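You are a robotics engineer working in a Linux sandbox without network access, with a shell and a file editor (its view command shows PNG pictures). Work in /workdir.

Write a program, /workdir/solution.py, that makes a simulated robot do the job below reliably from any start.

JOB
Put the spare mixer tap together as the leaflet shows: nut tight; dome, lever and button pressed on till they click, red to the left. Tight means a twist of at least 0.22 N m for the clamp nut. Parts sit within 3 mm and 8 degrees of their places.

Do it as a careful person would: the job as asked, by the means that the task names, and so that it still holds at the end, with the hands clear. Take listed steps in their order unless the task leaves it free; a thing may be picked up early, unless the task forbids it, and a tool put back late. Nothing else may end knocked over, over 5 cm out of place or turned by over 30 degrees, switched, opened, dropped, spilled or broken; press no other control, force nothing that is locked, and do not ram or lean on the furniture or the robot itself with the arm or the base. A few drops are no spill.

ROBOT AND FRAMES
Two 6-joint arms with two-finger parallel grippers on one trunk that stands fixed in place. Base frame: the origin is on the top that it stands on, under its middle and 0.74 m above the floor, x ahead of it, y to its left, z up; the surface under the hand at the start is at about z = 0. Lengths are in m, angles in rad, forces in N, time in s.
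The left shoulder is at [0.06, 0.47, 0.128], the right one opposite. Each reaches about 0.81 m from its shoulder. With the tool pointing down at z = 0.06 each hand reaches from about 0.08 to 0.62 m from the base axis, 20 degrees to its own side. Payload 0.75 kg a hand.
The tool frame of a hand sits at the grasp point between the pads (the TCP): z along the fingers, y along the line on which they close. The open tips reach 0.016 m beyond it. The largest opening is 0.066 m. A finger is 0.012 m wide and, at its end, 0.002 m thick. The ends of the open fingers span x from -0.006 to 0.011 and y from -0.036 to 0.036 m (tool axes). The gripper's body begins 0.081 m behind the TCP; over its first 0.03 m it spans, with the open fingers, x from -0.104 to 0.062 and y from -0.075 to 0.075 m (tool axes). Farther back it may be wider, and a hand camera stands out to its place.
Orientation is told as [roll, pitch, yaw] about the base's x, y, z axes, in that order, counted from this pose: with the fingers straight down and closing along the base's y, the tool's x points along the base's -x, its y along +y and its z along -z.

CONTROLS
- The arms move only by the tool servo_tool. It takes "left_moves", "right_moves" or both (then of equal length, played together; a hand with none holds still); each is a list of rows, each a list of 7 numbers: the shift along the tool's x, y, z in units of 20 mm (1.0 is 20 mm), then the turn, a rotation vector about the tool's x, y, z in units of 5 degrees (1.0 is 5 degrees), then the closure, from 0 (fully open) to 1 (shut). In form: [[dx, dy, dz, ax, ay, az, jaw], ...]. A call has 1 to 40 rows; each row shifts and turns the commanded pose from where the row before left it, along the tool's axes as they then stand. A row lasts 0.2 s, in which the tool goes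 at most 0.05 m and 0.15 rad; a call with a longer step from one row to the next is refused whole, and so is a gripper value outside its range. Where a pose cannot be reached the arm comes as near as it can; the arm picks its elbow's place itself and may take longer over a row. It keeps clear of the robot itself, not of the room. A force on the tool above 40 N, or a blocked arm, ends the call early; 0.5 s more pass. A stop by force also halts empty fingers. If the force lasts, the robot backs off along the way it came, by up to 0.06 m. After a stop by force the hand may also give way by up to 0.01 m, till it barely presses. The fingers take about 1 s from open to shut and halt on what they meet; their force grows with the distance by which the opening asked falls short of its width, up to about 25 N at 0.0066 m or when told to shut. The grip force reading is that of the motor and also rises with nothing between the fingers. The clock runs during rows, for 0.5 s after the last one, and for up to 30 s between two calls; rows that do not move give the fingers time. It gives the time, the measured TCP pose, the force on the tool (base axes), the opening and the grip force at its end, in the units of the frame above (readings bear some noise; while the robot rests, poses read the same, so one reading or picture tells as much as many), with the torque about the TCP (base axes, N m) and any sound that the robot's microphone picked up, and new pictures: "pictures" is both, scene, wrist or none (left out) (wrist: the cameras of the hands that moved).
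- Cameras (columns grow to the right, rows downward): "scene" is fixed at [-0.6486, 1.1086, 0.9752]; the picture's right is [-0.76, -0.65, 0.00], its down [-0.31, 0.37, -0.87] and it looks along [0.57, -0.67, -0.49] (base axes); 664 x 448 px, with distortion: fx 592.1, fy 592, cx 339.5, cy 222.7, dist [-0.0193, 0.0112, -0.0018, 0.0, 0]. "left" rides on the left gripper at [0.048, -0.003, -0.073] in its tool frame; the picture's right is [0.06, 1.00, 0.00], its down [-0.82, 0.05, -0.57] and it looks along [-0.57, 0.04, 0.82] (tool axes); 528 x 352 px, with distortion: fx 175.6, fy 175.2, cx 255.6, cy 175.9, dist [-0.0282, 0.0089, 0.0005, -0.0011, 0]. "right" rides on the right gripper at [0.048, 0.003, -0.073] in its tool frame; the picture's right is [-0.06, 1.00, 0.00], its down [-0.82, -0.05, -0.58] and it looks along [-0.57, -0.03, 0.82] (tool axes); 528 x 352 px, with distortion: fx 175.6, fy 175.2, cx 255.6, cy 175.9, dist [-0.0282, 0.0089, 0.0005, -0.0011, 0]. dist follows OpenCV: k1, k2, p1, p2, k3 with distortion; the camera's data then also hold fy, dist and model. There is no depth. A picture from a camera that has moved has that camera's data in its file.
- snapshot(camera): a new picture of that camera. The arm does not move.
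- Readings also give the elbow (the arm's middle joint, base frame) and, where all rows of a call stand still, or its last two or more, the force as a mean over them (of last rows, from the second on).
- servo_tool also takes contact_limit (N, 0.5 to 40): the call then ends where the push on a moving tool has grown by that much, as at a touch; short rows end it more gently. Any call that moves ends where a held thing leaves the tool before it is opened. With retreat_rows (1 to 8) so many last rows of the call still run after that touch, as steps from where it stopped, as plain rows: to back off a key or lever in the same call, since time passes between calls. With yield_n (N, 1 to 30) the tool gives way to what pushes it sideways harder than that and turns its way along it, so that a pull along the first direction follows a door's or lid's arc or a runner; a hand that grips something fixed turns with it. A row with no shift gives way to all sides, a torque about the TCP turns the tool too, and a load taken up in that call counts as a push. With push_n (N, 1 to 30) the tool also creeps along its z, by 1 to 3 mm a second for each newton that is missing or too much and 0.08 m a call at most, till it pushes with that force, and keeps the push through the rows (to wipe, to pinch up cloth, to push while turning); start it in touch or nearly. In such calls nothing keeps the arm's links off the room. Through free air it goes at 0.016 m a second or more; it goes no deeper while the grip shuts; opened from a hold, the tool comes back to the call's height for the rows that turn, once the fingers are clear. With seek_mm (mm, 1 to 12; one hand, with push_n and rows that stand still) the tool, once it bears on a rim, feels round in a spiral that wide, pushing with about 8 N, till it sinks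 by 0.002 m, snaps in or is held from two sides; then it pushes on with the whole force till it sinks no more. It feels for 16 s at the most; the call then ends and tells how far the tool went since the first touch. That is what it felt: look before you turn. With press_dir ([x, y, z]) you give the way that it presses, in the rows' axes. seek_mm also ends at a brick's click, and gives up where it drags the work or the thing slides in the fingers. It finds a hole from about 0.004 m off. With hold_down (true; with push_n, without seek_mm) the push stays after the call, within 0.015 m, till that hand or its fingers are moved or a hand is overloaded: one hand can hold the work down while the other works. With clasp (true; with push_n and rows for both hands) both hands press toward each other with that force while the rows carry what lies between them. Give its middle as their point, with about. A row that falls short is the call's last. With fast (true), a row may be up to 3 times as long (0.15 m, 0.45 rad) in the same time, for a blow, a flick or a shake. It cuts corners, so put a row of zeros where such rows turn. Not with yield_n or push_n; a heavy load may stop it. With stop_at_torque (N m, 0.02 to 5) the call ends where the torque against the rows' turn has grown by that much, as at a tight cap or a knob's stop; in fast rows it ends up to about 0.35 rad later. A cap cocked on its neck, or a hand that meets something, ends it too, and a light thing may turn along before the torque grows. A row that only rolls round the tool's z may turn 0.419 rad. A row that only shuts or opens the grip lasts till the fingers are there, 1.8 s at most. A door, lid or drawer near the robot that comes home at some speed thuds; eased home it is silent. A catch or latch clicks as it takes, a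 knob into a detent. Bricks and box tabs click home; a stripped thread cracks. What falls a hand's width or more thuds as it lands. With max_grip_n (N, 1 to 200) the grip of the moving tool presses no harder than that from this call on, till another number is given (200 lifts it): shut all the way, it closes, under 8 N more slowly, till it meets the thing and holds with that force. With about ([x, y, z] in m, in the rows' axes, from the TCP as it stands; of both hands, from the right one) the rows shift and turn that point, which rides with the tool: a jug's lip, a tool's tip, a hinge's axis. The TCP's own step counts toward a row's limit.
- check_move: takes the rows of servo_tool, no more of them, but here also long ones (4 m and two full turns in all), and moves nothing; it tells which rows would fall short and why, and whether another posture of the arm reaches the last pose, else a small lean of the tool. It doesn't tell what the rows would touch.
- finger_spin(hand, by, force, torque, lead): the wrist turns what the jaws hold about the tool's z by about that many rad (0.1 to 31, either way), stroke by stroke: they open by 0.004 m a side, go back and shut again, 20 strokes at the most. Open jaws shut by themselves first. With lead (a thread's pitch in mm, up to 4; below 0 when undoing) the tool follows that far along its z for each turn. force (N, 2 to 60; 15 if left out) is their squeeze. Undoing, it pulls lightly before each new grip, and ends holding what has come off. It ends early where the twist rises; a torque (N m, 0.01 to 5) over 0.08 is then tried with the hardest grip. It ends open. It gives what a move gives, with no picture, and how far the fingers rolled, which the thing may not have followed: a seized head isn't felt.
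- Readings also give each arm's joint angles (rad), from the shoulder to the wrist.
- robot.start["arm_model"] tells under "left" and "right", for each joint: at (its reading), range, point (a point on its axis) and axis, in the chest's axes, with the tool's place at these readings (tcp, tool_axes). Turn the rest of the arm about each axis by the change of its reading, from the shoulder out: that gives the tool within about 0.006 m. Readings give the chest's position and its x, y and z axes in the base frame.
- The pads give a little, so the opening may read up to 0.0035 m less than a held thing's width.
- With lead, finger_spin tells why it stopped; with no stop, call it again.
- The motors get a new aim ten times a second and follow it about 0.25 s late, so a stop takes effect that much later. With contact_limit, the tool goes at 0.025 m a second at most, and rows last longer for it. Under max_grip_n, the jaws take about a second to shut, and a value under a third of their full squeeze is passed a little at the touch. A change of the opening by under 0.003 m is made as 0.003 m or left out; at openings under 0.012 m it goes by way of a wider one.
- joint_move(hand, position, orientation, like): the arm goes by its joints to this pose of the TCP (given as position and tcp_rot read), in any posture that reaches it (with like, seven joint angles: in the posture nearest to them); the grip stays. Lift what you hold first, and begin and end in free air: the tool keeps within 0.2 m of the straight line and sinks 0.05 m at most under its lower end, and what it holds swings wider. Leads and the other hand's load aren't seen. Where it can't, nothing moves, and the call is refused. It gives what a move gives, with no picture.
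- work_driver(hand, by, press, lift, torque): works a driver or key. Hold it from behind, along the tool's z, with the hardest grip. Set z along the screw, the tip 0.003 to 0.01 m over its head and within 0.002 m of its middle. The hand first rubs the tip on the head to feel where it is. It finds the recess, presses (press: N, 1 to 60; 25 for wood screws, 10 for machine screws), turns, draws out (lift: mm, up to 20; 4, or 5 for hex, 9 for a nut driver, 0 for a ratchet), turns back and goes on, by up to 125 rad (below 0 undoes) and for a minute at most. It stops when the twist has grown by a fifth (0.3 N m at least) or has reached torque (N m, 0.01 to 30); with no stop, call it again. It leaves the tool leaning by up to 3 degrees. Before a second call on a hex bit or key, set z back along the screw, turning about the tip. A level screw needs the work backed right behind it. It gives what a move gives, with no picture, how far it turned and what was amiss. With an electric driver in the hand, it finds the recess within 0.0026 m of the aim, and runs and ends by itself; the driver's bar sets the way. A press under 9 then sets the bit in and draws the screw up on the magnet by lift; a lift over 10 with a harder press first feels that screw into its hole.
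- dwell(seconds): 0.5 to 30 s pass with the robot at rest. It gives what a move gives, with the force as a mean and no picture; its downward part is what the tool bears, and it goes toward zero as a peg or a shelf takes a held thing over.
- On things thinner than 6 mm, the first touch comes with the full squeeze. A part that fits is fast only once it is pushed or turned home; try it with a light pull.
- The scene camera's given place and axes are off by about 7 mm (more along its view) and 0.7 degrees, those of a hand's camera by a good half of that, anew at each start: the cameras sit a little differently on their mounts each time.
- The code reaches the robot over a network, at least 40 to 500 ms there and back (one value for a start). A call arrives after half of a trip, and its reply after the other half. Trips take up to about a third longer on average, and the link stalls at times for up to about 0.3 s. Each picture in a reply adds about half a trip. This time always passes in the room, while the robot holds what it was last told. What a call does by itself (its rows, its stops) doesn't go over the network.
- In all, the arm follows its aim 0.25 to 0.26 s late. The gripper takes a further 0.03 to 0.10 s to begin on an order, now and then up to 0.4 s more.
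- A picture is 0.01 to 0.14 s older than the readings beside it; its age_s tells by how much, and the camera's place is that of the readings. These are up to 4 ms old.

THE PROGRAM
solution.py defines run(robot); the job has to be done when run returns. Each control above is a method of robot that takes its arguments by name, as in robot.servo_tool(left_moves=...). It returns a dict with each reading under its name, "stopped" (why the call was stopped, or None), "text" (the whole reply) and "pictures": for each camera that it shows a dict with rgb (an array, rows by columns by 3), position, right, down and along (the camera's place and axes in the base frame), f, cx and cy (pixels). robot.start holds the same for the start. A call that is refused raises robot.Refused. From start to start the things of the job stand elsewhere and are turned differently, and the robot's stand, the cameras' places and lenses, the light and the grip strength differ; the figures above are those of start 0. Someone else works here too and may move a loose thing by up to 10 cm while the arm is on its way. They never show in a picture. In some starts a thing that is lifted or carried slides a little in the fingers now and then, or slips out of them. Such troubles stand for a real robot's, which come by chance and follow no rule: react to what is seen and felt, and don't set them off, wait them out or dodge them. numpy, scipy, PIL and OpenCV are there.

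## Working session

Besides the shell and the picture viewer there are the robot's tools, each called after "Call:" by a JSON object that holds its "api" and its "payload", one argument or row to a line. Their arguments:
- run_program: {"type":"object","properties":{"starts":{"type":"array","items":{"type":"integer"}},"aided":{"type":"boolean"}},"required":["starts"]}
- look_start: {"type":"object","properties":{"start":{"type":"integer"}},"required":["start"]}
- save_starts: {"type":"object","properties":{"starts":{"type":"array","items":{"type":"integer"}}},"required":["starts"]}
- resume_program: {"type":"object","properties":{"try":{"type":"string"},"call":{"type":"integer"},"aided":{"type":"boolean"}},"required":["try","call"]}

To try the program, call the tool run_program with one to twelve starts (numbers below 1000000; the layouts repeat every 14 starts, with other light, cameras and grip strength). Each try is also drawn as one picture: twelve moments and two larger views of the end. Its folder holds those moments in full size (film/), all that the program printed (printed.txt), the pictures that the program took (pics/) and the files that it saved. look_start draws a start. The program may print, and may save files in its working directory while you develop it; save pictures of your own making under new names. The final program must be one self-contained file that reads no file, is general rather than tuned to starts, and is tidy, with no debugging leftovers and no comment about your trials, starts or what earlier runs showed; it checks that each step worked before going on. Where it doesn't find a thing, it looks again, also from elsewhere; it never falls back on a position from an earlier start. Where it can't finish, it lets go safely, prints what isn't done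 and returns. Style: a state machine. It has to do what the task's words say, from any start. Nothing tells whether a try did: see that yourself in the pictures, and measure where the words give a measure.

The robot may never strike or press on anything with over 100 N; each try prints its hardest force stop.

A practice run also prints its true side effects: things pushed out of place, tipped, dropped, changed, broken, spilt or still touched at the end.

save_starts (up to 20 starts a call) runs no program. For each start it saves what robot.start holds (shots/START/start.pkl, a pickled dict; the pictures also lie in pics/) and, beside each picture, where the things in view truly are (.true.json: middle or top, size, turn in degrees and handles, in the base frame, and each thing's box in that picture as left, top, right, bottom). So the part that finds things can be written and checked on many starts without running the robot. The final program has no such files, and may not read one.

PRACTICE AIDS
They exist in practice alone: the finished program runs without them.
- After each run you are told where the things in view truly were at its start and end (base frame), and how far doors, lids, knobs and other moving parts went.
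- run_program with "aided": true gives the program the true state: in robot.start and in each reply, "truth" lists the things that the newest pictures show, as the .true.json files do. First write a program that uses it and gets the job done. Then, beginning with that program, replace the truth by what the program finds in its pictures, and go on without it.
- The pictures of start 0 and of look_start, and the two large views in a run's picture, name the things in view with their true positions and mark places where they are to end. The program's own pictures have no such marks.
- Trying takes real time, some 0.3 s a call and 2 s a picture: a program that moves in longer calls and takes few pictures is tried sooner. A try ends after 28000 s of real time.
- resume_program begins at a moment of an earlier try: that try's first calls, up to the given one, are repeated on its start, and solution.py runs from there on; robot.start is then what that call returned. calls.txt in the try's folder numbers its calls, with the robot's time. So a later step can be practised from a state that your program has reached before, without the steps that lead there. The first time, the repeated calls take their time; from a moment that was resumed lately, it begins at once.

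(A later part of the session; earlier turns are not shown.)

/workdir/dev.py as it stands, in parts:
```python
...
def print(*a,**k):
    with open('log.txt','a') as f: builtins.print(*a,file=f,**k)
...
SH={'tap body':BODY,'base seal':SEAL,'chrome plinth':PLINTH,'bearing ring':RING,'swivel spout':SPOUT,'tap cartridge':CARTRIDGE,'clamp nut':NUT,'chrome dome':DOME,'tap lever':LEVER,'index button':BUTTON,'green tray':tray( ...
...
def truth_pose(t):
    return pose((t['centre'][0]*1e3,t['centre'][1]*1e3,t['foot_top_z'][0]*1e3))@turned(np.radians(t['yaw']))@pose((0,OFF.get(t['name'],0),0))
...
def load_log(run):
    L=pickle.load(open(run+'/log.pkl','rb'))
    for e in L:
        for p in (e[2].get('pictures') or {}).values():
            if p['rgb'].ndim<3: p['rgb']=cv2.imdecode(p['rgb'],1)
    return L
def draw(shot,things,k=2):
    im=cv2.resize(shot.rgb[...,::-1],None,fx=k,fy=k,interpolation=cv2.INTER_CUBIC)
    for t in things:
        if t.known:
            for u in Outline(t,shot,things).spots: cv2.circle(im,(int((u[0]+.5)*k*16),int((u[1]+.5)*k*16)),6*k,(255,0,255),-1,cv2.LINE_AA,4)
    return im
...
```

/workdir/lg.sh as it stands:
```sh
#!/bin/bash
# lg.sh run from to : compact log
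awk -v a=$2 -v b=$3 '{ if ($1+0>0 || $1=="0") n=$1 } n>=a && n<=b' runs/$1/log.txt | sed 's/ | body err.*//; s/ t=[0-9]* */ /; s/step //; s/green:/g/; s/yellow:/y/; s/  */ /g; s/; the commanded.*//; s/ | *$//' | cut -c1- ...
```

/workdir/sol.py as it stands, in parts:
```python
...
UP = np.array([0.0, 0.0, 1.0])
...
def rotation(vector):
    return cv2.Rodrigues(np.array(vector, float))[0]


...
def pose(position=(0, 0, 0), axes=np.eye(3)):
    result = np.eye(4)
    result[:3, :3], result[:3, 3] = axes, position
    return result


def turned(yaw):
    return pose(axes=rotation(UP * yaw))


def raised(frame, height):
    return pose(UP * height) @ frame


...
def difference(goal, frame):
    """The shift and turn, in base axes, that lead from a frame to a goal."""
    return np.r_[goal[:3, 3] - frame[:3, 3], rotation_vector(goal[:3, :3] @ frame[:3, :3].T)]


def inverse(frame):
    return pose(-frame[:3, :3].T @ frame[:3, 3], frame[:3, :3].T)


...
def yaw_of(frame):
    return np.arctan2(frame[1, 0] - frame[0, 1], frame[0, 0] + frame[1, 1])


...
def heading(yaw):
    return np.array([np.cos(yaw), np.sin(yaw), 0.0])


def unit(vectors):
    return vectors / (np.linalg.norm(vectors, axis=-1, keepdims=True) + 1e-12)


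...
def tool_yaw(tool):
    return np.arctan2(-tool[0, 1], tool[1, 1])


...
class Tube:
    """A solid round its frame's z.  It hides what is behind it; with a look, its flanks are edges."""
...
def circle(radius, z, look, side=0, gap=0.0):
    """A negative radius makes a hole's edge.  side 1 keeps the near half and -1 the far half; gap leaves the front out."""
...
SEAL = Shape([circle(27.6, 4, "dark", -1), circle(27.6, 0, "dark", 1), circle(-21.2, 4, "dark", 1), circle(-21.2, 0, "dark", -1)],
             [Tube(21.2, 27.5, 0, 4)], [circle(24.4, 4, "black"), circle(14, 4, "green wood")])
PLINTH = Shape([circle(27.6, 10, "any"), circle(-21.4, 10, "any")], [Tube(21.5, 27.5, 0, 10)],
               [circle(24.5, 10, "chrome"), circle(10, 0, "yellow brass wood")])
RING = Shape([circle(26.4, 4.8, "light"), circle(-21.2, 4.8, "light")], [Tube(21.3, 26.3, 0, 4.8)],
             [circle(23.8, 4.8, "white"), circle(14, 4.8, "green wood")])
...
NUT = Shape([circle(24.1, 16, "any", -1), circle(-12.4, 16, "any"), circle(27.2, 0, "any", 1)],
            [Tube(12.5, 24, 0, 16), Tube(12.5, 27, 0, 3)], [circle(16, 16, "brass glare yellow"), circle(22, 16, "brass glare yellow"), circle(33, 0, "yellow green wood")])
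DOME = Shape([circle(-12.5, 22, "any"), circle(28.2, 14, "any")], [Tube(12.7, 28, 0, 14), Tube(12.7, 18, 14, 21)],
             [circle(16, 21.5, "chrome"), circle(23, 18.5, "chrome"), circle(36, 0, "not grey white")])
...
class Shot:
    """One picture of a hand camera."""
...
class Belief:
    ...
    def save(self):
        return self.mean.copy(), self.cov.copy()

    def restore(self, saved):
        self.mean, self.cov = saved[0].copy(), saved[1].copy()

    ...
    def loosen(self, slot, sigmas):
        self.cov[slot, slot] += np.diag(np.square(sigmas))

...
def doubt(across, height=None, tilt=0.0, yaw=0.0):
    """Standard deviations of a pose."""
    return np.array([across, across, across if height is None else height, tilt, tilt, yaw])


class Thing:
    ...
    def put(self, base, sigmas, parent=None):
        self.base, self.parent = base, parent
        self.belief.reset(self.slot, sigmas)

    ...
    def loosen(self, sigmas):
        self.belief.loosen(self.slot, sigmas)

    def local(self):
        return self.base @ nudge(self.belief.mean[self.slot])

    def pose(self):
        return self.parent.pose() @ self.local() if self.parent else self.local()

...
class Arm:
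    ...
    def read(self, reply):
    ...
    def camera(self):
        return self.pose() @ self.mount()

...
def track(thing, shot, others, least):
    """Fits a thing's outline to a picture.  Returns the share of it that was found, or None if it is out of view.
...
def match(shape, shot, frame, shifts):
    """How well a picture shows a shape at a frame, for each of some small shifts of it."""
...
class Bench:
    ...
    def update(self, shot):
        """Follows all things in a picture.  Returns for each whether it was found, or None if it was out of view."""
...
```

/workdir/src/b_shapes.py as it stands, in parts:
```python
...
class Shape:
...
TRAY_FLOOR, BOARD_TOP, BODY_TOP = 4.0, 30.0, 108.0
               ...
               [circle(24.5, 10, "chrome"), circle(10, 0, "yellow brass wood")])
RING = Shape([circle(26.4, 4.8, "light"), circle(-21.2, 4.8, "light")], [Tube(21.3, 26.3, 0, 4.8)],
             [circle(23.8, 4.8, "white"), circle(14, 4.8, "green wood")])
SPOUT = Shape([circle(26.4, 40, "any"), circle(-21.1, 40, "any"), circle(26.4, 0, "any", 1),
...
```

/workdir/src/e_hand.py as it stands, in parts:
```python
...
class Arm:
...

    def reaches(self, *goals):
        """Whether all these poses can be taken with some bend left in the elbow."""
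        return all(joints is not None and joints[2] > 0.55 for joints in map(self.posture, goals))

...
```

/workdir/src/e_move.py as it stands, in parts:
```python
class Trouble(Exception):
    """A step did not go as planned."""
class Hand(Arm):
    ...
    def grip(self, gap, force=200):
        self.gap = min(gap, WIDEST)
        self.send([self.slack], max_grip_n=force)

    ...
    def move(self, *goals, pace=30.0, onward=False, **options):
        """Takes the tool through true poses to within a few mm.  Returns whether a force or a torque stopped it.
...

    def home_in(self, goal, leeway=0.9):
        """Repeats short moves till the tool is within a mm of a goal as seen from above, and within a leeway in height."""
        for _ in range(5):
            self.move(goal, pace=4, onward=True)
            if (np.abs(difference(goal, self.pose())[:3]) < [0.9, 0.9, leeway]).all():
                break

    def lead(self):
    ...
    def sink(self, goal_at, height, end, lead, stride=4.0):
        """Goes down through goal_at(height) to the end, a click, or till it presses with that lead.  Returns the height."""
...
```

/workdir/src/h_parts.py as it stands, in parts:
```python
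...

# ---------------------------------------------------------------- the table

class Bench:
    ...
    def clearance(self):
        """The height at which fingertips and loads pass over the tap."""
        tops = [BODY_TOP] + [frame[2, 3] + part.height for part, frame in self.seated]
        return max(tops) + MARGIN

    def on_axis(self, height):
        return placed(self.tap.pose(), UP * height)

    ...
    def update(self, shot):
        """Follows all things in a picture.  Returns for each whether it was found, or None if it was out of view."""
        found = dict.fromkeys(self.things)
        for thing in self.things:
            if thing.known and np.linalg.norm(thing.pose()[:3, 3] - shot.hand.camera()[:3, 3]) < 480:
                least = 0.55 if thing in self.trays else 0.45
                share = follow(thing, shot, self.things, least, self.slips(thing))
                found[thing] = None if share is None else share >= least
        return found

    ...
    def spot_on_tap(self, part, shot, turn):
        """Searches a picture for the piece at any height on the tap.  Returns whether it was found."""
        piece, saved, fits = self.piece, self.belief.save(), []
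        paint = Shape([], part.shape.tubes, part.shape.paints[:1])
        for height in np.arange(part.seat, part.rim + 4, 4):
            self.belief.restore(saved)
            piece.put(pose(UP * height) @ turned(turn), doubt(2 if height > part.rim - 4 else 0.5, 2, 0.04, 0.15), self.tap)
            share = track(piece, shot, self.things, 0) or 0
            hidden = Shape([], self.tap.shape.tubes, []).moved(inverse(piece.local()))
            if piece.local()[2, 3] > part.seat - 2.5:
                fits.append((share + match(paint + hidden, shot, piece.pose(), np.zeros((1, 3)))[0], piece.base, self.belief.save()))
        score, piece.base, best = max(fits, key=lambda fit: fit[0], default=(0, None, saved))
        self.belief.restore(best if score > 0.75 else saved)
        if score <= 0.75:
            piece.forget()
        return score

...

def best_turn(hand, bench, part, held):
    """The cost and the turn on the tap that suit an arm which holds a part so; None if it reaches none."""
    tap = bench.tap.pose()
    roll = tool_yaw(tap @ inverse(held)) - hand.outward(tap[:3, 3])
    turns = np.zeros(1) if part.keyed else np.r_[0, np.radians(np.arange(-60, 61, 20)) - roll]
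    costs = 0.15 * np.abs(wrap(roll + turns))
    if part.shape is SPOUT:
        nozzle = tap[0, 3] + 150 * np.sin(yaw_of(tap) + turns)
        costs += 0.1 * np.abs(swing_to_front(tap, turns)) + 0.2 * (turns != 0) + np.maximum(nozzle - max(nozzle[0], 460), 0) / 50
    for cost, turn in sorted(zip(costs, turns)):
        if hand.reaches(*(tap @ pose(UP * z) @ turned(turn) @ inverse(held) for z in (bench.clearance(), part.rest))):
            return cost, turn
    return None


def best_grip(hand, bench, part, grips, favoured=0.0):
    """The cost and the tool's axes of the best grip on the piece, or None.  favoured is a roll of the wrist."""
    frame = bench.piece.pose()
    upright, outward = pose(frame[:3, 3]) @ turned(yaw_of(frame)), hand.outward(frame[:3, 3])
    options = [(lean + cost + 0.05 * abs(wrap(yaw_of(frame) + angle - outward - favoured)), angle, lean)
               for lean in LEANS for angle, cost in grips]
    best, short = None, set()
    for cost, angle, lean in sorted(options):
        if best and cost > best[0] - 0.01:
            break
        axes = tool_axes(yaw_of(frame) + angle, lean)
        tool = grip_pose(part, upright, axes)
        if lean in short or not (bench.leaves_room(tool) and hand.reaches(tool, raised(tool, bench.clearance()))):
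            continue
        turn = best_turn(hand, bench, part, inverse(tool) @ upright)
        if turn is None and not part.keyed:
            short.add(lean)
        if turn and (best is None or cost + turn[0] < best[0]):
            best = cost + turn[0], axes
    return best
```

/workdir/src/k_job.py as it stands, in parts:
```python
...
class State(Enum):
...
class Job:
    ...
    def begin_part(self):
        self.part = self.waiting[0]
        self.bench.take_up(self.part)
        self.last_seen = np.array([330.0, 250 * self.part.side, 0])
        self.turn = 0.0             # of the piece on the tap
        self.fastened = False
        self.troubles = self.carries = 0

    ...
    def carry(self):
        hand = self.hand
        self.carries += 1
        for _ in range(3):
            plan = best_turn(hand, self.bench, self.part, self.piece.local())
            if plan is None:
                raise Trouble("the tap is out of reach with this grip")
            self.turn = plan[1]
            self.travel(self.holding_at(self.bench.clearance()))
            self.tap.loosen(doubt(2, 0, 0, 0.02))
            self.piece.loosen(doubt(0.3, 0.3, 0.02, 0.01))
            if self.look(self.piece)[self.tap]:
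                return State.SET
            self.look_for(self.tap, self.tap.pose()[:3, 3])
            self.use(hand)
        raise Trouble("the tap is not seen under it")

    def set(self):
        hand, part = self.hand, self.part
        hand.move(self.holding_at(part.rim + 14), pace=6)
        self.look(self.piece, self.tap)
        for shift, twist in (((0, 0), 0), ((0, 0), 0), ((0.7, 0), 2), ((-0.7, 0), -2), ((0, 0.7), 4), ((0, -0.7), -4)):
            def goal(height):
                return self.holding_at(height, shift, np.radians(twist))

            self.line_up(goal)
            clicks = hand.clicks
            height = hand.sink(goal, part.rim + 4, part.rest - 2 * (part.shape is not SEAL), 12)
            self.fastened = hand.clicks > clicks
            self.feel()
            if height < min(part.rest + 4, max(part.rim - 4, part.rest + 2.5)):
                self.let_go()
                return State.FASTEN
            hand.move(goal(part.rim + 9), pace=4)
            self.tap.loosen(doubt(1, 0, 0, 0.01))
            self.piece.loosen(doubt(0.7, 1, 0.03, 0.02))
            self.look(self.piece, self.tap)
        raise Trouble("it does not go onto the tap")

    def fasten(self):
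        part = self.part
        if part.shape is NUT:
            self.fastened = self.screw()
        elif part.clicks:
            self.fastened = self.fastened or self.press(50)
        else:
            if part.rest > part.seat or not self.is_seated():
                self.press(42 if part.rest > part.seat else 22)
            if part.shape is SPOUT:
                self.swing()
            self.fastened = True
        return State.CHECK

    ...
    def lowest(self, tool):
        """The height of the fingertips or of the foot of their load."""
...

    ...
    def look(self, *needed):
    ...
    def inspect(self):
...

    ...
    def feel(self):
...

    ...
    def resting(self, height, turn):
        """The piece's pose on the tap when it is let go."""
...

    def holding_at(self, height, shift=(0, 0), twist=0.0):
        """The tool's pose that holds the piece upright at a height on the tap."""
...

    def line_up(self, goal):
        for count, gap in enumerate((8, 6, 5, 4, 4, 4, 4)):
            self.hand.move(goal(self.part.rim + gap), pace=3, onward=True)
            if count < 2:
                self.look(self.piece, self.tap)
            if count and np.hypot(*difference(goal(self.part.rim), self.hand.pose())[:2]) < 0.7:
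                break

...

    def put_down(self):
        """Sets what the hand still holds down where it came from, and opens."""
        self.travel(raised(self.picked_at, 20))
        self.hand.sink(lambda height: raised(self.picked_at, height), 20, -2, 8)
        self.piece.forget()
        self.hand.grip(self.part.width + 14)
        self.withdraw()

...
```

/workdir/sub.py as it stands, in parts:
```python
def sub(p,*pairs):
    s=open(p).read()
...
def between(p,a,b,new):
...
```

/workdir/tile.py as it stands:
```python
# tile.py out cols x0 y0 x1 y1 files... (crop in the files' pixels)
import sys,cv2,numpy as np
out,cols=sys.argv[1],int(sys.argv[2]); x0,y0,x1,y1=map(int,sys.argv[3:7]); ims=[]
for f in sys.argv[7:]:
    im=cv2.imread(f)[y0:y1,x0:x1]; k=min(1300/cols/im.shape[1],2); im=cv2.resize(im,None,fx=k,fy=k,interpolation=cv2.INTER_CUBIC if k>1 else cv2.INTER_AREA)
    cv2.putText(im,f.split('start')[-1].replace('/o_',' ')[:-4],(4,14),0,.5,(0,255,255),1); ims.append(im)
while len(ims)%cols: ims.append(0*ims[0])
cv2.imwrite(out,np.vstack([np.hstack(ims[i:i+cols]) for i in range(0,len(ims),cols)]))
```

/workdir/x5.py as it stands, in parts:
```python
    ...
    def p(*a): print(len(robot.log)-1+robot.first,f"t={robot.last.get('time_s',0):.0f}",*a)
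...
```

```bash
cd /workdir && python3 tile.py v/a.png 2 250 50 800 500 runs/059_start11/o_036.jpg runs/059_start11/o_045.jpg runs/059_start11/o_050.jpg runs/059_start11/o_074.jpg; for s in 058_start0 058_start3 058_start5 058_start11 059_start0 059_start3 059_start5; do echo $s; awk '/== base seal SET/{f=1} /== base seal CHECK/{f=0} f' runs/$s/log.txt | grep -B3 -A1 -m1 'grip' | sed 's/ | body err.*//; s/ t=[0-9]* */ /; s/  */ /g' | cut -c1-150; done
```

```text
058_start0
 >> 32 servo_tool ['stopped in row 5 (left hand): the held thing left the tool; the commanded pose is now the measured one']
base seal, set: stopped in row 5 (left hand): the held thing left the tool; the commanded pose is now the measured one
32 == base seal RECOVER
33 grip (19,) -> 18.9
35 == base seal FIND
058_start3
058_start5
35 look l yellow:0.93 body:0.9 seal:0.78 ON [ 0.7 0.3 111.3] y-52.0 t0.2 | seal err [1.5 0.7 0.3] y87 true z111 tilt0
36 step z109.8 e[1.3 0.3 2.0] lead -4.3 op 4.9 F[26 5] lean 2 roll -38 
37 step z107.6 e[-0.6 -0.3 0.8] lead -3.5 op 4.9 F[7 -1] lean 2 roll -38 
38 grip (14,) -> 14.0
41 look l yellow:0.98 body:0.81 seal:0.8 ON [ -0.3 0.8 107.9] y-52.4 t0.7 | seal err [1.3 1. 0.9] y88 true z107 tilt0
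058_start11
37 look l yellow:0.91 body:0.83 seal:0.79 ON [ 0.3 -0.1 118.9] y-72.5 t0.3 | seal err [ 2.5 -2.6 2.2] y82 true z117 tilt1
38 step z111.3 e[-0.1 0.6 3.0] lead 3.5 op 4.7 F[7 2] lean 13 roll 2 
39 step z107.5 e[0.1 0.7 0.2] lead 3.7 op 4.7 F[-10 -4] lean 13 roll 3 
40 grip (14,) -> 14.6
43 look l yellow:0.97 body:0.85 seal:0.74 ON [ 0.4 -0.3 108.3] y-72.3 t1.0 | seal err [ 1.7 -2.7 1.6] y83 true z107 tilt1
059_start0
67 step z108.2 e[-0.5 -0.3 2.6] lead 6.8 op 4.8 F[-20 -6] lean 1 roll -20 
68 step z109.2 e[-0.1 -0.3 3.6] lead 10.4 op 4.8 F[-31 -7] lean 1 roll -20 
69 step z108.2 e[0.5 -0.1 2.5] lead 12.9 op 4.8 F[3 9] lean 1 roll -20 
70 grip (14,) -> 13.4
73 look l green:1.0 yellow:0.83 body:0.79 seal:0.93 ON [ 0.6 -0.3 104.1] y131.9 t7.1 | seal err [-6.3 1.7 5.2] y87 true z99 tilt7
059_start3
39 step z107.6 e[0.8 0.4 2.4] lead 7.9 op 4.7 F[9 7] lean 2 roll 3 
40 step z107.6 e[0.8 0.4 2.4] lead 10.3 op 4.7 F[18 11] lean 2 roll 2 
41 step z107.6 e[0.2 0.4 2.4] lead 12.6 op 4.7 F[-11 2] lean 2 roll 3 
42 grip (14,) -> 14.6
45 look l green:1.0 yellow:0.91 body:0.84 seal:0.91 ON [ -1.3 -0.3 106.2] y127.1 t4.2 | seal err [0.4 0.3 3. ] y91 true z103 tilt4
059_start5
39 step z108.7 e[-1.3 -0.3 1.8] lead 3.4 op 4.6 F[-22 -7] lean 2 roll 3 
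40 step z110.6 e[1.0 0.9 3.8] lead 7.3 op 4.6 F[-27 -7] lean 2 roll 2 
41 step z107.7 e[0.6 0.1 0.8] lead 8.1 op 4.6 F[19 13] lean 2 roll 3 
42 grip (14,) -> 13.6
45 look l green:1.0 yellow:0.89 body:0.88 seal:0.74 ON [ -0.6 0.6 103.7] y-12.6 t12.6 | seal err [1.7 4.1 9.7] y88 true z94 tilt14
```

View /workdir/v/a.png

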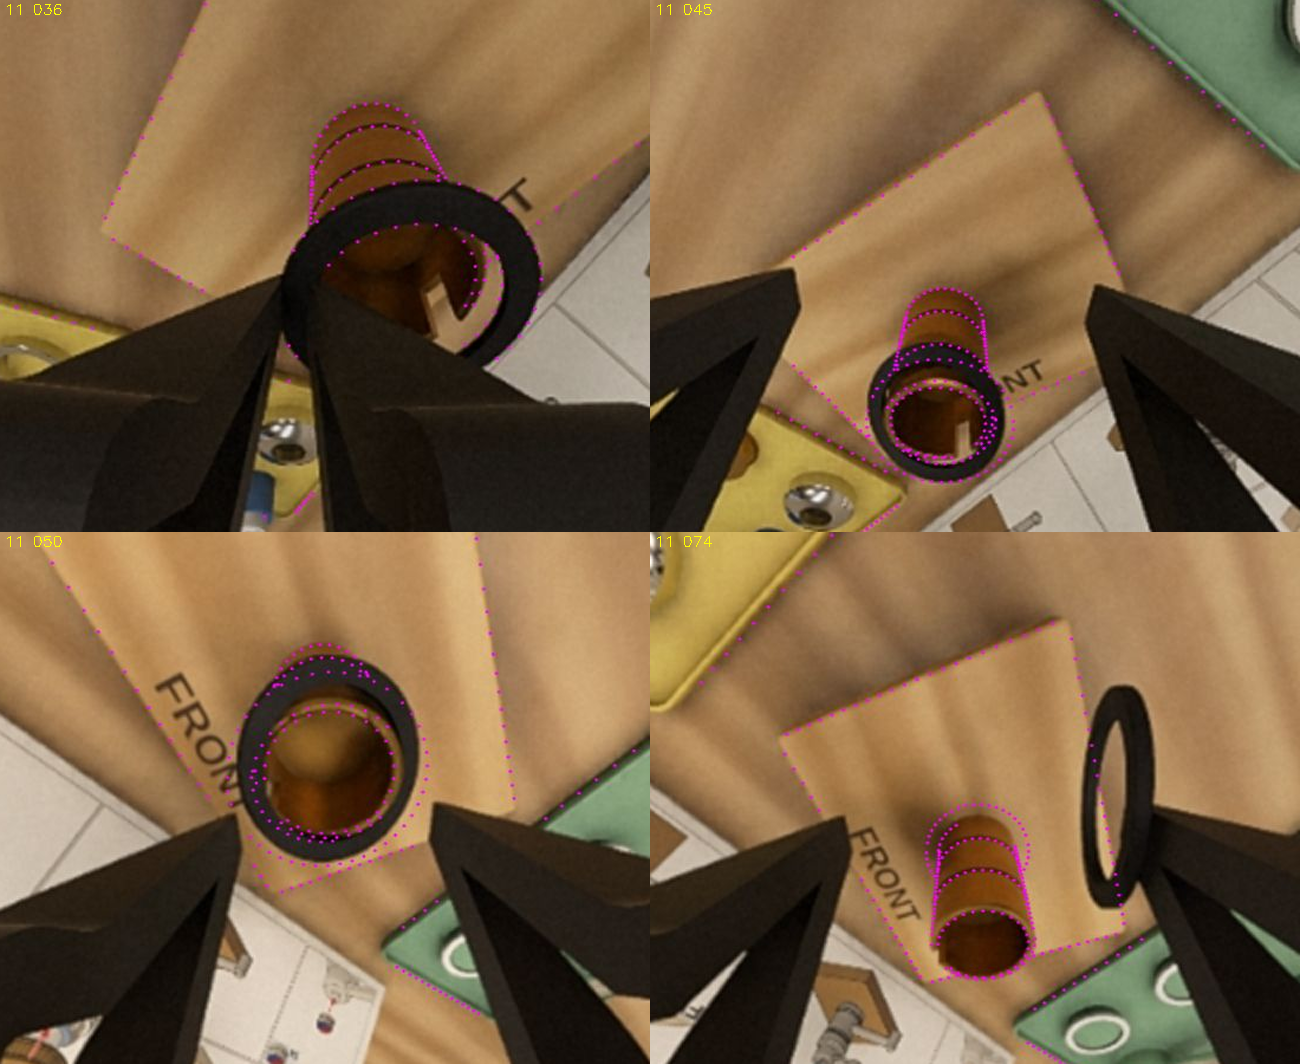

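```bash
cd /workdir && ./lg.sh 059_start0 484 525 140; python3 - <<'E'
import pickle
L=pickle.load(open('/workdir/runs/059_start0/log.pkl','rb'))
for i in range(470,len(L)):
    t=[t for t in L[i][2].get('truth',[]) if 'nut' in t['name']]
    if t and L[i][2]['pictures']: print(i,t[0]['centre'],t[0]['tilt'],end='; ')
E
```

```text
484 look r y1.0 body:0.86 nut:0.87 | nut err [-2.6 -0.1 0.2] y91 true z4 tilt0
485 z23.3 e[0.1 -0.1 -0.3] lead 0.6 op 65.9 F[-1 -3] lean 5 roll 4 
486 z9.9 e[-0.2 1.0 0.3] lead 1.0 op 65.9 F[-8 -3] lean 5 roll 4 
487 look r y0.95 body:0.86 nut:0.82 | nut err [-2.6 -0.1 0.2] y91 true z4 tilt0
488 grip (0, 200) -> 48.0
490 z48.6 e[0.1 -1.3 -0.6] lead -0.9 op 48.0 F[-1 -3] lean 5 roll 4 
491 look r y1.0 body:1.0 nut:0.85 | nut err [-1.9 0.9 0.6] y91 true z48 tilt0
491 == clamp nut CARRY
clamp nut, carry: the tap is out of reach with this grip
491 == clamp nut RECOVER
491 == clamp nut CARRY
clamp nut, carry: the tap is out of reach with this grip
491 == clamp nut RECOVER
493 z20.6 e[-1.2 -0.8 0.1] lead 0.8 op 48.0 F[0 -2] lean 5 roll 4 
494 z7.5 e[0.0 0.4 -1.1] lead -0.4 op 48.0 F[3 -0] lean 5 roll 4 
495 z3.9 e[0.6 0.5 1.4] lead 1.0 op 48.0 F[-1 -0] lean 5 roll 3 
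496 z3.9 e[0.7 0.5 1.3] lead 2.4 op 48.0 F[6 5] lean 5 roll 4 
497 z3.8 e[0.7 0.3 1.3] lead 3.7 op 48.0 F[-2 1] lean 5 roll 4 
498 z3.8 e[0.7 0.1 1.3] lead 4.9 op 48.0 F[3 7] lean 5 roll 3 
499 z3.7 e[0.6 0.2 1.2] lead 6.1 op 48.0 F[-1 6] lean 5 roll 4 
500 z3.7 e[0.5 0.3 1.1] lead 7.3 op 48.0 F[-2 10] lean 5 roll 4 
501 z3.6 e[0.6 0.2 1.1] lead 8.4 op 48.0 F[-3 6] lean 5 roll 3 
502 grip (62,) -> 62.1
504 grip (76.1,) -> 65.9
505 == clamp nut FIND
507 look r y1.0 body:0.63 |
507 search [(1.03, 332, -228, 0), (0.6, 448, -288, 0), (0.6, 399, -341, 0)]
507 == clamp nut PICK
509 look r y1.0 body:0.67 nut:0.95 | nut err [-3.7 1. 0. ] y91 true z4 tilt0
511 look r y1.0 body:0.59 nut:0.85 | nut err [-3.6 0.9 -0.1] y91 true z4 tilt0
513 look r y1.0 body:0.67 nut:0.77 | nut err [-3.5 0.9 -0.2] y91 true z4 tilt0
514 z23.5 e[0.3 -0.2 0.3] lead 1.2 op 65.9 F[0 -2] lean 5 roll 49 
515 z8.4 e[-1.2 0.2 -0.9] lead 0.3 op 65.9 F[-1 -2] lean 5 roll 48 
516 z8.6 e[1.1 -0.2 -0.6] lead -0.2 op 65.9 F[4 -2] lean 5 roll 48 
517 z8.5 e[-0.1 0.0 -0.7] lead -0.9 op 65.9 F[4 -1] lean 5 roll 48 
518 look r y1.0 body:0.66 nut:0.76 | nut err [-3.5 1. -0.3] y91 true z4 tilt0
519 grip (0, 200) -> 47.4
521 z48.5 e[-0.5 -0.3 -0.1] lead -1.3 op 47.4 F[7 -2] lean 5 roll 48 
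522 look r y1.0 body:0.61 nut:0.79 | nut err [-3.8 1.7 0. ] y91 true z48 tilt0
522 == clamp nut CARRY
clamp nut, carry: the tap is out of reach with this grip
522 == clamp nut RECOVER
522 == clamp nut CARRY
clamp nut, carry: the tap is out of reach with this grip
522 == clamp nut RECOVER
524 z19.0 e[0.2 -0.3 -0.1] lead 1.4 op 47.4 F[-1 -3] lean 5 roll 49 
525 z5.8 e[-1.9 1.1 -1.2] lead 0.1 op 47.4 F[-8 -4] lean 5 roll 48 
476 [0.337, -0.23, 0.012] 0; 478 [0.337, -0.23, 0.012] 0; 480 [0.337, -0.23, 0.012] 0; 482 [0.337, -0.23, 0.012] 0; 484 [0.337, -0.23, 0.012] 0; 487 [0.337, -0.23, 0.012] 0; 491 [0.337, -0.231, 0.056] 0; 507 [0.337, -0.23, 0.012] 0; 509 [0.337, -0.23, 0.012] 0; 511 [0.337, -0.23, 0.012] 0; 513 [0.337, -0.23, 0.012] 0; 518 [0.337, -0.23, 0.012] 0; 522 [0.337, -0.231, 0.056] 0; 535 [0.338, -0.229, 0.012] 0; 537 [0.338, -0.229, 0.012] 0; 539 [0.338, -0.229, 0.012] 0; 541 [0.338, -0.229, 0.012] 0; 545 [0.338, -0.229, 0.012] 0; 549 [0.338, -0.229, 0.056] 0; 563 [0.339, -0.228, 0.012] 0; 565 [0.339, -0.228, 0.012] 0; 567 [0.339, -0.228, 0.012] 0; 569 [0.339, -0.228, 0.012] 0; 575 [0.339, -0.228, 0.012] 0; 579 [0.34, -0.229, 0.057] 0; 591 [0.34, -0.227, 0.012] 0; 593 [0.34, -0.227, 0.012] 0; 595 [0.275, -0.253, 0.012] 0; 
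```

```bash
cd /workdir && ./lg.sh 059_start0 586 600 140; ./lg.sh 059_start5 222 240 140;  ./lg.sh 059_start5 318 330 140; cat p1.py sub.py
```

```text
586 grip (62,) -> 62.1
588 grip (76.1,) -> 65.9
589 == clamp nut FIND
591 look r y1.0 body:0.65 |
591 search [(1.1, 336, -225, 0), (0.64, 447, -293, 0), (0.62, 393, -349, 0)]
591 == clamp nut PICK
593 look r y1.0 body:0.69 nut:0.84 | nut err [-3.6 1. -0. ] y91 true z4 tilt0
595 look r y1.0 body:0.96 nut:0.0 | nut err [61.4 27. -0. ] y92 true z4 tilt0
clamp nut, pick: the clamp nut is not seen where it should be
595 == clamp nut GIVE_UP
595 == clamp nut CLEAR
596 grip (66.0,) -> 65.9
597 == END waiting 4
222 look l y0.84 body:0.74 ring:0.23 ON [ -0.1 0.7 117.5] y-43.2 t0.2 | ring err [-2.5 2.1 7.7] y94 true z110 tilt16
lower bearing ring, set: the lower bearing ring is not seen where it should be
222 == lower bearing ring RECOVER
222 == lower bearing ring CARRY
224 look l y0.88 body:0.66 ring:0.36 ON [ -0.5 0.2 138.8] y-38.2 t0.2 | ring err [-2.2 2. 8. ] y94 true z131 tilt16
lower bearing ring, carry: the lower bearing ring is not seen where it should be
224 == lower bearing ring RECOVER
226 z27.6 e[0.5 1.1 2.6] lead 3.7 op 50.4 F[-12 -1] lean 5 roll 6 
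227 z27.5 e[2.6 0.7 3.9] lead 7.8 op 50.4 F[-2 3] lean 6 roll 6 
228 z24.4 e[0.6 0.5 0.9] lead 8.7 op 50.4 F[-7 3] lean 5 roll 6 
229 grip (66,) -> 65.5
231 grip (79.5,) -> 65.5
232 == lower bearing ring FIND
234 look l g1.0 |
234 search [(1.39, 421, 205, 0), (0.52, 437, 289, 0), (0.42, 453, 171, 0)]
234 == lower bearing ring PICK
236 look l g1.0 ring:0.66 | ring err [-4. 3.3 10.1] y95 true z1 tilt17
238 look l g0.97 ring:0.99 | ring err [-3.2 3. 10.1] y94 true z1 tilt17
240 look l g1.0 ring:0.95 | ring err [-3.1 2.9 10. ] y94 true z1 tilt17
319 look l g1.0 body:0.83 ring:1.0 | ring err [-4.3 3.4 10.3] y84 true z1 tilt17
320 z18.6 e[-1.2 -0.7 -1.0] lead -0.3 op 65.5 F[-3 -2] lean 5 roll -54 
321 z8.1 e[0.8 -0.2 -0.5] lead -0.8 op 65.5 F[-2 -1] lean 5 roll -55 
322 look l g0.94 body:0.81 ring:1.0 | ring err [-4.2 3.4 10.4] y84 true z1 tilt17
323 grip (0, 15) -> 51.1
325 z55.7 e[0.9 1.7 2.1] lead -2.5 op 50.8 F[2 -3] lean 5 roll -55 
326 look l g0.94 body:0.8 ring:0.81 | ring err [-3.8 2.7 12.5] y93 true z49 tilt23
326 == lower bearing ring CARRY
 >> 327 servo_tool ['stopped in row 4 (left hand): the held thing left the tool
lower bearing ring, carry: stopped in row 4 (left hand): the held thing left the tool
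327 == lower bearing ring GIVE_UP
327 == lower bearing ring CLEAR
328 grip (66.0,) -> 66.10000000000001
329 == END waiting 8
import sys,json
from sol import *
exec(open('dev.py').read())
def truths(n):
    truth={}
    for c in ('scene','left','right'):
        j=json.load(open(f'shots/{n}/pics/000_{c}.true.json'))
        for t in (j if isinstance(j,list) else j['things']): truth[t['name'],tuple(t.get('centre',[]))]=t
    return list(truth.values())
class R: Refused=KeyError
if __name__=='__main__':
  for n in map(int,sys.argv[1:]):
    r=R(); r.start=pickle.load(open(f'shots/{n}/start.pkl','rb')); J=Job(r); T=truths(n); t0=time.time(); J.survey(); b=J.bench
    tp=truth_pose([t for t in T if t['name']=='tap body'][0])
    out=f'{n} {[t.known for t in b.landmarks]} {(difference(J.tap.pose(),tp)*DEG)[[0,1,5]].round() if J.tap.known else None}'
    for part in PARTS:
        t=[t for t in T if SH.get(t['name']) is part.shape][0]; b.take_up(part); J.piece.put(truth_pose(t),doubt(1)); t0=time.time()
        plans=[best_grip(h,b,part,part.grips) for h in J.hands]; i=0 if part.side>0 else 1; h=J.hands[i]; p=plans[i]
        if p is None: out+=' | '+part.name[-6:]+' NONE'
        else:
            tool=grip_pose(part,J.piece.pose(),p[1]); c,turn=best_turn(h,b,part,inverse(tool)@J.piece.pose())
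            out+=' | %s %.0f/%.0f'%(part.name[-5:],np.degrees(np.arccos(-p[1][2,2])),np.degrees(wrap(tool_yaw(tool)-h.outward(tool[:3,3]))))+('/%.0f'%np.degrees(swing_to_front(tp,turn)) if part.shape is SPOUT else '')+('*' if plans[1-i] else '')+('(%.0fs)'%(time.time()-t0) if time.time()-t0>2 else '')
        b.seated.append((part,pose(UP*part.seat))); b.restack()
    print(out)
def sub(p,*pairs):
    s=open(p).read()
    for a,b in zip(pairs[::2],pairs[1::2]):
        assert s.count(a)==1,(p,a,s.count(a)); s=s.replace(a,b)
    open(p,'w').write(s)
def between(p,a,b,new):
    s=open(p).read(); assert s.count(a)==1,(a,s.count(a)); i=s.index(a); j=s.index(b,i+1) if b else len(s); open(p,'w').write(s[:i]+new+s[j:])
```

```bash
cd /workdir && cat > b2.py <<'E'
"""re-track the held piece at the looks of SET with the present shapes; errors against truth, relative to the tap"""
import sys,re,glob
from sol import *
exec(open('dev.py').read())
class RR:
    first=0
def cases(runs,name):
    for d in sum([sorted(glob.glob(f'runs/{a}_start*')) for a in runs],[]):
        lines=open(d+'/log.txt').read().split('\n'); first=int(lines[0].split()[0]); L=None
        for i,l in enumerate(lines):
            m=re.match(r'(\d+) t=\d+ == (.*) SET$',l)
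            if m and name in m.group(2):
                looks=[]
                for k in lines[i+1:]:
                    if '==' in k or len(looks)==3: break
                    if ' look ' in k: looks.append(int(k.split()[0]))
                L=L or load_log(d)
                yield d,int(m.group(1)),[L[k-first][2] for k in looks]
def evaluate(C,shape=None,show=None):
    out=[];sh=[]
    for d,ck,replies in C:
        job=restore(f'{d}/ck_{ck:03d}.pkl',RR()); h=job.hand; p=job.piece
        if shape: p.shape=shape
        p.loosen(doubt(2,2,.04,.02)); job.tap.loosen(doubt(1,0,0,.01))
        for r in replies:
            h.read(r); s=Shot(h,r['pictures'][h.side]); job.bench.update(s)
            sv=p.belief.save(); q=track(p,s,job.bench.things,9); p.belief.restore(sv)
            T=[t for t in r['truth'] if 'yaw' in t]; b=[t for t in T if t['name']=='tap body']
            c=[t for t in T if SH.get(t['name']) is job.part.shape]
            if not b or not c: continue
            u=min(c,key=lambda u:np.linalg.norm(np.array(u['centre'])*1e3-p.pose()[:3,3]))
            tp=truth_pose(u); mid=u['centre'][2]*1e3-job.part.height/2
            e=(p.pose()[:3,3]-tp[:3,3])-(job.tap.pose()[:3,3]-truth_pose(b[0])[:3,3]); e[2]+=tp[2,3]-mid if job.part.shape in (RING,SEAL,PLINTH,NUT,DOME) else 0
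            a=unit(h.camera()[:3,2]*[1,1,0]); n=p.pose()[:3,2]
            out.append((e@a,e@np.cross(UP,a),e[2],57*n@a,u['tilt'])); sh.append(q)
        if show is not None: show.append(draw(s,job.bench.things,3))
    out=np.array(out); return f'n{len(out)} mean{out.mean(0)} sd{out.std(0)} share {np.mean(sh):.2f}'
E
cat > t8.py <<'E'
from b2 import *
C=list(cases(['058','059'],'ring'))
print(evaluate(C))
for ro,ri,h in ((26.4,21.2,4.8),(26.2,21.2,5),(26,21.3,5),(25.8,21.3,5)):
  for near,far in (('any','any'),('light','any')):
    S=replace(RING,edges=[circle(ro,h,'light',-1),circle(ro,0,near,1),circle(-ri,h,'light'),circle(-ri,0,far,-1)],tubes=[Tube(ri+.1,ro-.1,0,h)])
    show=[];print(ro,ri,h,near,far,evaluate(C,S,show))
    if ro==26.2: cv2.imwrite('v/a.png',np.vstack([np.hstack([im[250:750,530:1030] for im in show[k:k+3]]) for k in (0,3)]))
E
python3 t8.py
```

```text
n31 mean[-0.93  0.47  1.   -0.13  0.84] sd[0.41 0.47 0.54 0.32 0.45] share 0.80
26.4 21.2 4.8 any any n31 mean[-0.46  0.47  0.49 -0.74  0.84] sd[0.54 0.47 0.46 0.36 0.45] share 0.88
26.4 21.2 4.8 light any n31 mean[-0.47  0.47  0.5  -0.73  0.84] sd[0.53 0.47 0.47 0.37 0.45] share 0.88
26.2 21.2 5 any any n31 mean[-0.66  0.47  0.6  -0.71  0.84] sd[0.54 0.48 0.47 0.38 0.45] share 0.87
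26.2 21.2 5 light any n31 mean[-0.66  0.47  0.6  -0.71  0.84] sd[0.54 0.48 0.47 0.38 0.45] share 0.86
26 21.3 5 any any n31 mean[-0.75  0.47  0.76 -0.76  0.84] sd[0.51 0.47 0.47 0.42 0.45] share 0.91
26 21.3 5 light any n31 mean[-0.75  0.48  0.76 -0.76  0.84] sd[0.51 0.47 0.47 0.42 0.45] share 0.90
25.8 21.3 5 any any n31 mean[-0.96  0.49  1.05 -0.8   0.84] sd[0.47 0.46 0.47 0.41 0.45] share 0.87
25.8 21.3 5 light any n31 mean[-0.96  0.5   1.04 -0.8   0.84] sd[0.47 0.46 0.46 0.41 0.45] share 0.87
```

View /workdir/v/a.png

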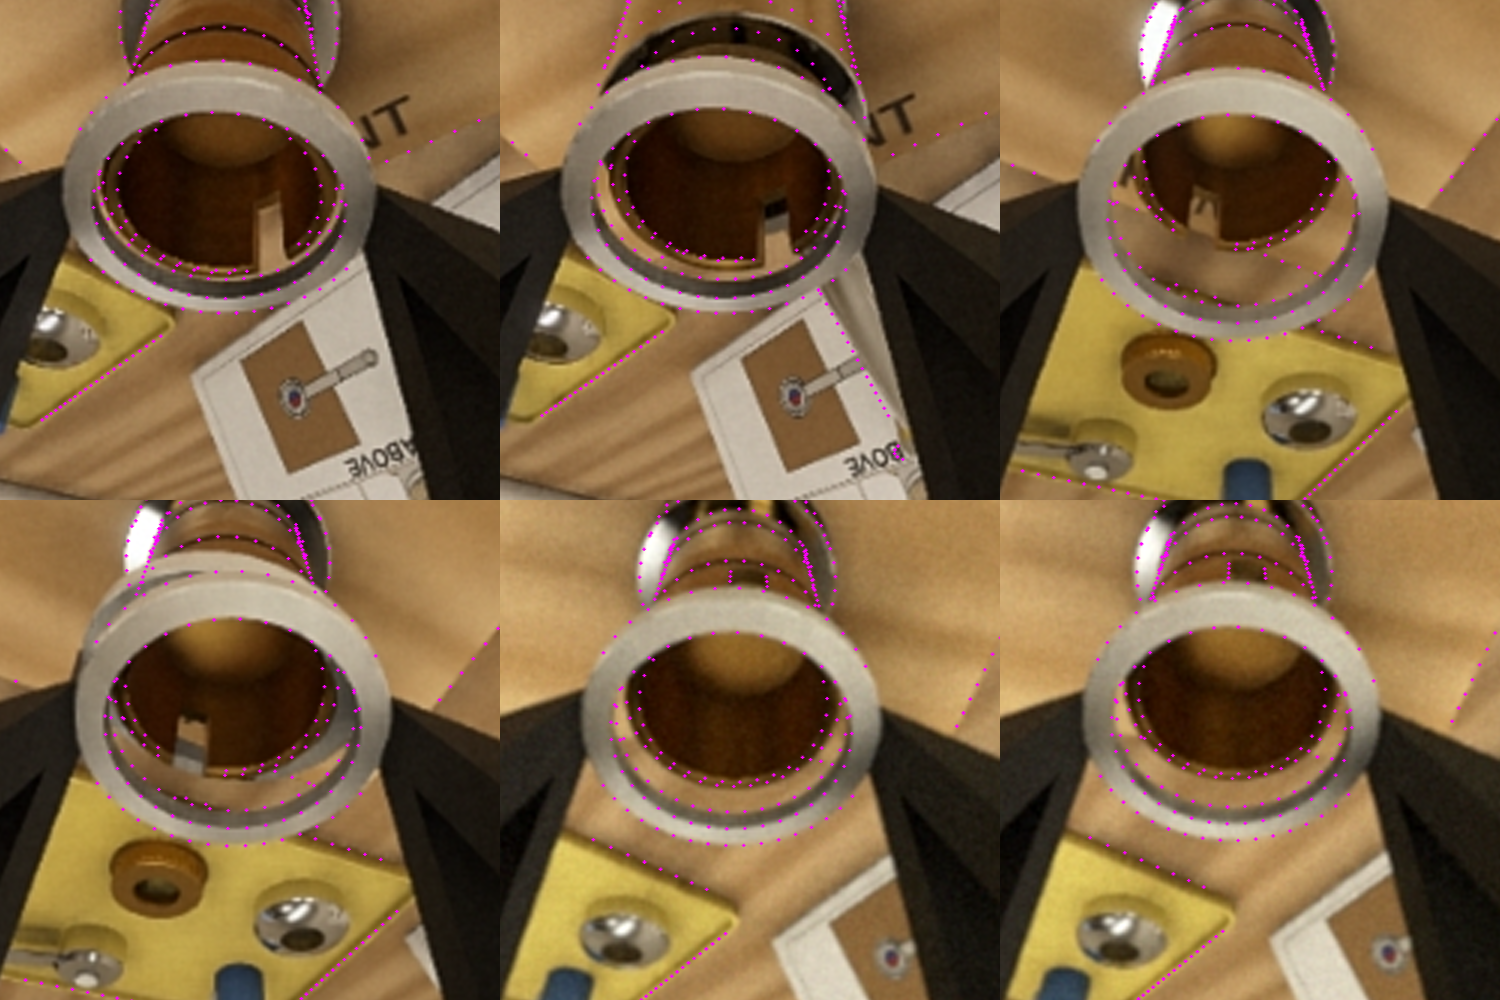

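```bash
cd /workdir && cp -r src bak/src_059 && cat > ed.py <<'E'
from sub import *
sub('src/b_shapes.py','''RING = Shape([circle(26.4, 4.8, "light"), circle(-21.2, 4.8, "light")], [Tube(21.3, 26.3, 0, 4.8)],
             [circle(23.8, 4.8, "white"), circle(14, 4.8, "green wood")])''',
'''RING = Shape([circle(26.4, 5, "light", -1), circle(26.4, 0, "any", 1), circle(-21.55, 5, "light"), circle(-21.55, 0, "any", -1)],
             [Tube(21.65, 26.3, 0, 5)], [circle(23.8, 5, "white"), circle(14, 5, "green wood")])''')
sub('src/e_hand.py','''    def reaches(self, *goals):
        """Whether all these poses can be taken with some bend left in the elbow."""
        return all(joints is not None and joints[2] > 0.55 for joints in map(self.posture, goals))''',
'''    def reaches(self, *goals, bend=0.55):
        """Whether all these poses can be taken with this bend left in the elbow."""
        return all(joints is not None and joints[2] > bend for joints in map(self.posture, goals))''')
sub('src/e_move.py','''    def home_in(self, goal, leeway=0.9):
        """Repeats short moves till the tool is within a mm of a goal as seen from above, and within a leeway in height."""
        for _ in range(5):
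            self.move(goal, pace=4, onward=True)
            if (np.abs(difference(goal, self.pose())[:3]) < [0.9, 0.9, leeway]).all():
                break
''','''    def is_at(self, goal, aside, leeway):
        error = difference(goal, self.pose())
        return np.hypot(error[0], error[1]) < aside and abs(error[2]) < leeway

    def home_in(self, goal, leeway, aside=1.1, tries=5):
        """Repeats short moves till the tool is less than a leeway over or under a goal, and less than aside from it."""
        for _ in range(tries):
            self.move(goal, pace=4, onward=True)
            if self.is_at(goal, aside, leeway):
                break
''')
sub('src/h_parts.py','def best_turn(hand, bench, part, held):','def best_turn(hand, bench, part, held, bend):',
'for z in (bench.clearance(), part.rest))):','for z in (bench.clearance(), part.rest)), bend=bend):',
'inverse(tool) @ upright)','inverse(tool) @ upright, 0.63)',
'''                least = 0.55 if thing in self.trays else 0.45
''','''                least = 0.55 if thing in self.trays or thing.shape is SEAL or thing.shape is RING else 0.45
''',
'''        for height in np.arange(part.seat, part.rim + 4, 4):
            self.belief.restore(saved)
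            piece.put(pose(UP * height) @ turned(turn), doubt(2 if height > part.rim - 4 else 0.5, 2, 0.04, 0.15), self.tap)
''','''        frames = [pose(UP * height) for height in np.arange(part.seat, part.rim + 4, 4)]
        if part.pad:
            frames += [hanging(low * np.pi / 4, tilt) for low in range(8) for tilt in (0.22, 0.42)]
        for frame in frames:
            self.belief.restore(saved)
            sigmas = doubt(2, 2, 0.07, 0.15) if frame[2, 3] > part.rim - 10 else doubt(0.5, 2, 0.04, 0.15)
            piece.put(frame @ turned(turn), sigmas, self.tap)
''',
'''# ---------------------------------------------------------------- the table
''','''def hanging(low, tilt):
    """The pose on the tap of a ring that has caught on the rim, with its low side toward a heading."""
    middle = (20.7 - 21.2 * np.cos(tilt)) * heading(low) + UP * (BODY_TOP - 21 * np.sin(tilt))
    return pose(middle, rotation(tilt * np.cross(UP, heading(low))))


# ---------------------------------------------------------------- the table
''')
sub('src/k_job.py','self.piece.local())\n            if plan is None','self.piece.local(), 0.5)\n            if plan is None',
'''        self.turn = 0.0             # of the piece on the tap
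''','''        self.turn = 0.0             # of the piece on the tap
        self.picked_at = None
''')
between('src/k_job.py','    def set(self):','    def fasten(self):','''    def set(self):
        hand, part = self.hand, self.part
        hand.move(self.holding_at(part.rim + 14), pace=6)
        self.look(self.piece, self.tap)
        for shift, twist in (((0, 0), 0), ((0, 0), 0), ((0.7, 0), 2), ((-0.7, 0), -2), ((0, 0.7), 4), ((0, -0.7), -4)):
            def goal(height):
                return self.holding_at(height, shift, np.radians(twist))

            for gap in (9, 7):
                hand.move(goal(part.rim + gap), pace=3, onward=True)
                self.look(self.piece, self.tap)
            if self.lay_seal() if part.shape is SEAL else self.slide_on(goal):
                return State.FASTEN
            hand.move(goal(part.rim + 9), pace=4)
            self.tap.loosen(doubt(1, 0, 0, 0.01))
            self.piece.loosen(doubt(0.7, 1, 0.03, 0.02))
            self.look(self.piece, self.tap)
        raise Trouble("it does not go onto the tap")

''')
between('src/k_job.py','    def line_up(self, goal):','    def put_down(self):','''    def lay_seal(self):
        """Lets the seal go in line with the rim, which the fingertips cannot pass.  Returns whether it did."""
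        level = self.holding_at(BODY_TOP)
        goal = raised(level, self.bench.on_axis(BODY_TOP)[2] - self.lowest(level) + 1.2)
        self.hand.home_in(goal, 1.8, 0.7, 10)
        if not self.hand.is_at(goal, 1.0, 2.5):
            return False
        self.let_go(pose(UP * self.part.rest), doubt(1, 1.5, 0.1))
        self.inspect()
        return True

    def slide_on(self, goal):
        """Lowers the piece onto the tap.  Returns whether it went on, and is let go."""
        hand, part, clicks = self.hand, self.part, self.hand.clicks
        if not hand.is_at(goal(part.rim + 5), 0.6, 4):
            hand.home_in(goal(part.rim + 5), 4, 0.6)
        height = hand.sink(goal, part.rim + 4, part.rest - 2, 12)
        self.fastened = hand.clicks > clicks
        self.feel()
        if height < min(part.rest + 4, max(part.rim - 4, part.rest + 2.5)):
            self.let_go(self.resting(part.rest), doubt(0.3, 1.5, 0.006, 0.05))
            self.inspect()
        elif part.rest == part.seat and height < part.rim - 4:
            low = tool_yaw(hand.pose()) - yaw_of(self.tap.pose())
            self.let_go(pose(UP * height, hanging(low, 0.2)[:3, :3]), doubt(0.3, 1, 0.02, 0.05))
        else:
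            return False
        return True

    def let_go(self, frame, sigmas):
        """Opens, and takes the piece to lie in this pose on the tap, turned as it was."""
        turn = yaw_of(inverse(self.tap.pose()) @ self.piece.pose())
        self.hand.grip(self.part.width + (9 if self.part.shape is SEAL else 14))
        self.piece.put(turned(turn) @ frame if frame[2, 2] > 0.99 else frame @ turned(turn), sigmas, self.tap)

''')
E
python3 ed.py; grep -n "resting" src/*.py
```

```text
src/k_job.py:187:        bench.seated.append((part, self.resting(part.seat, turn)))
src/k_job.py:389:    def resting(self, height, turn):
src/k_job.py:417:            self.let_go(self.resting(part.rest), doubt(0.3, 1.5, 0.006, 0.05))
src/k_job.py:470:        piece.put(self.resting(height - top if stuck else part.seat, yaw_of(piece.local())),
src/k_job.py:515:        frame = self.resting(max(height + pitch * done / (2 * np.pi), part.seat), yaw_of(self.piece.local()) + done)
```

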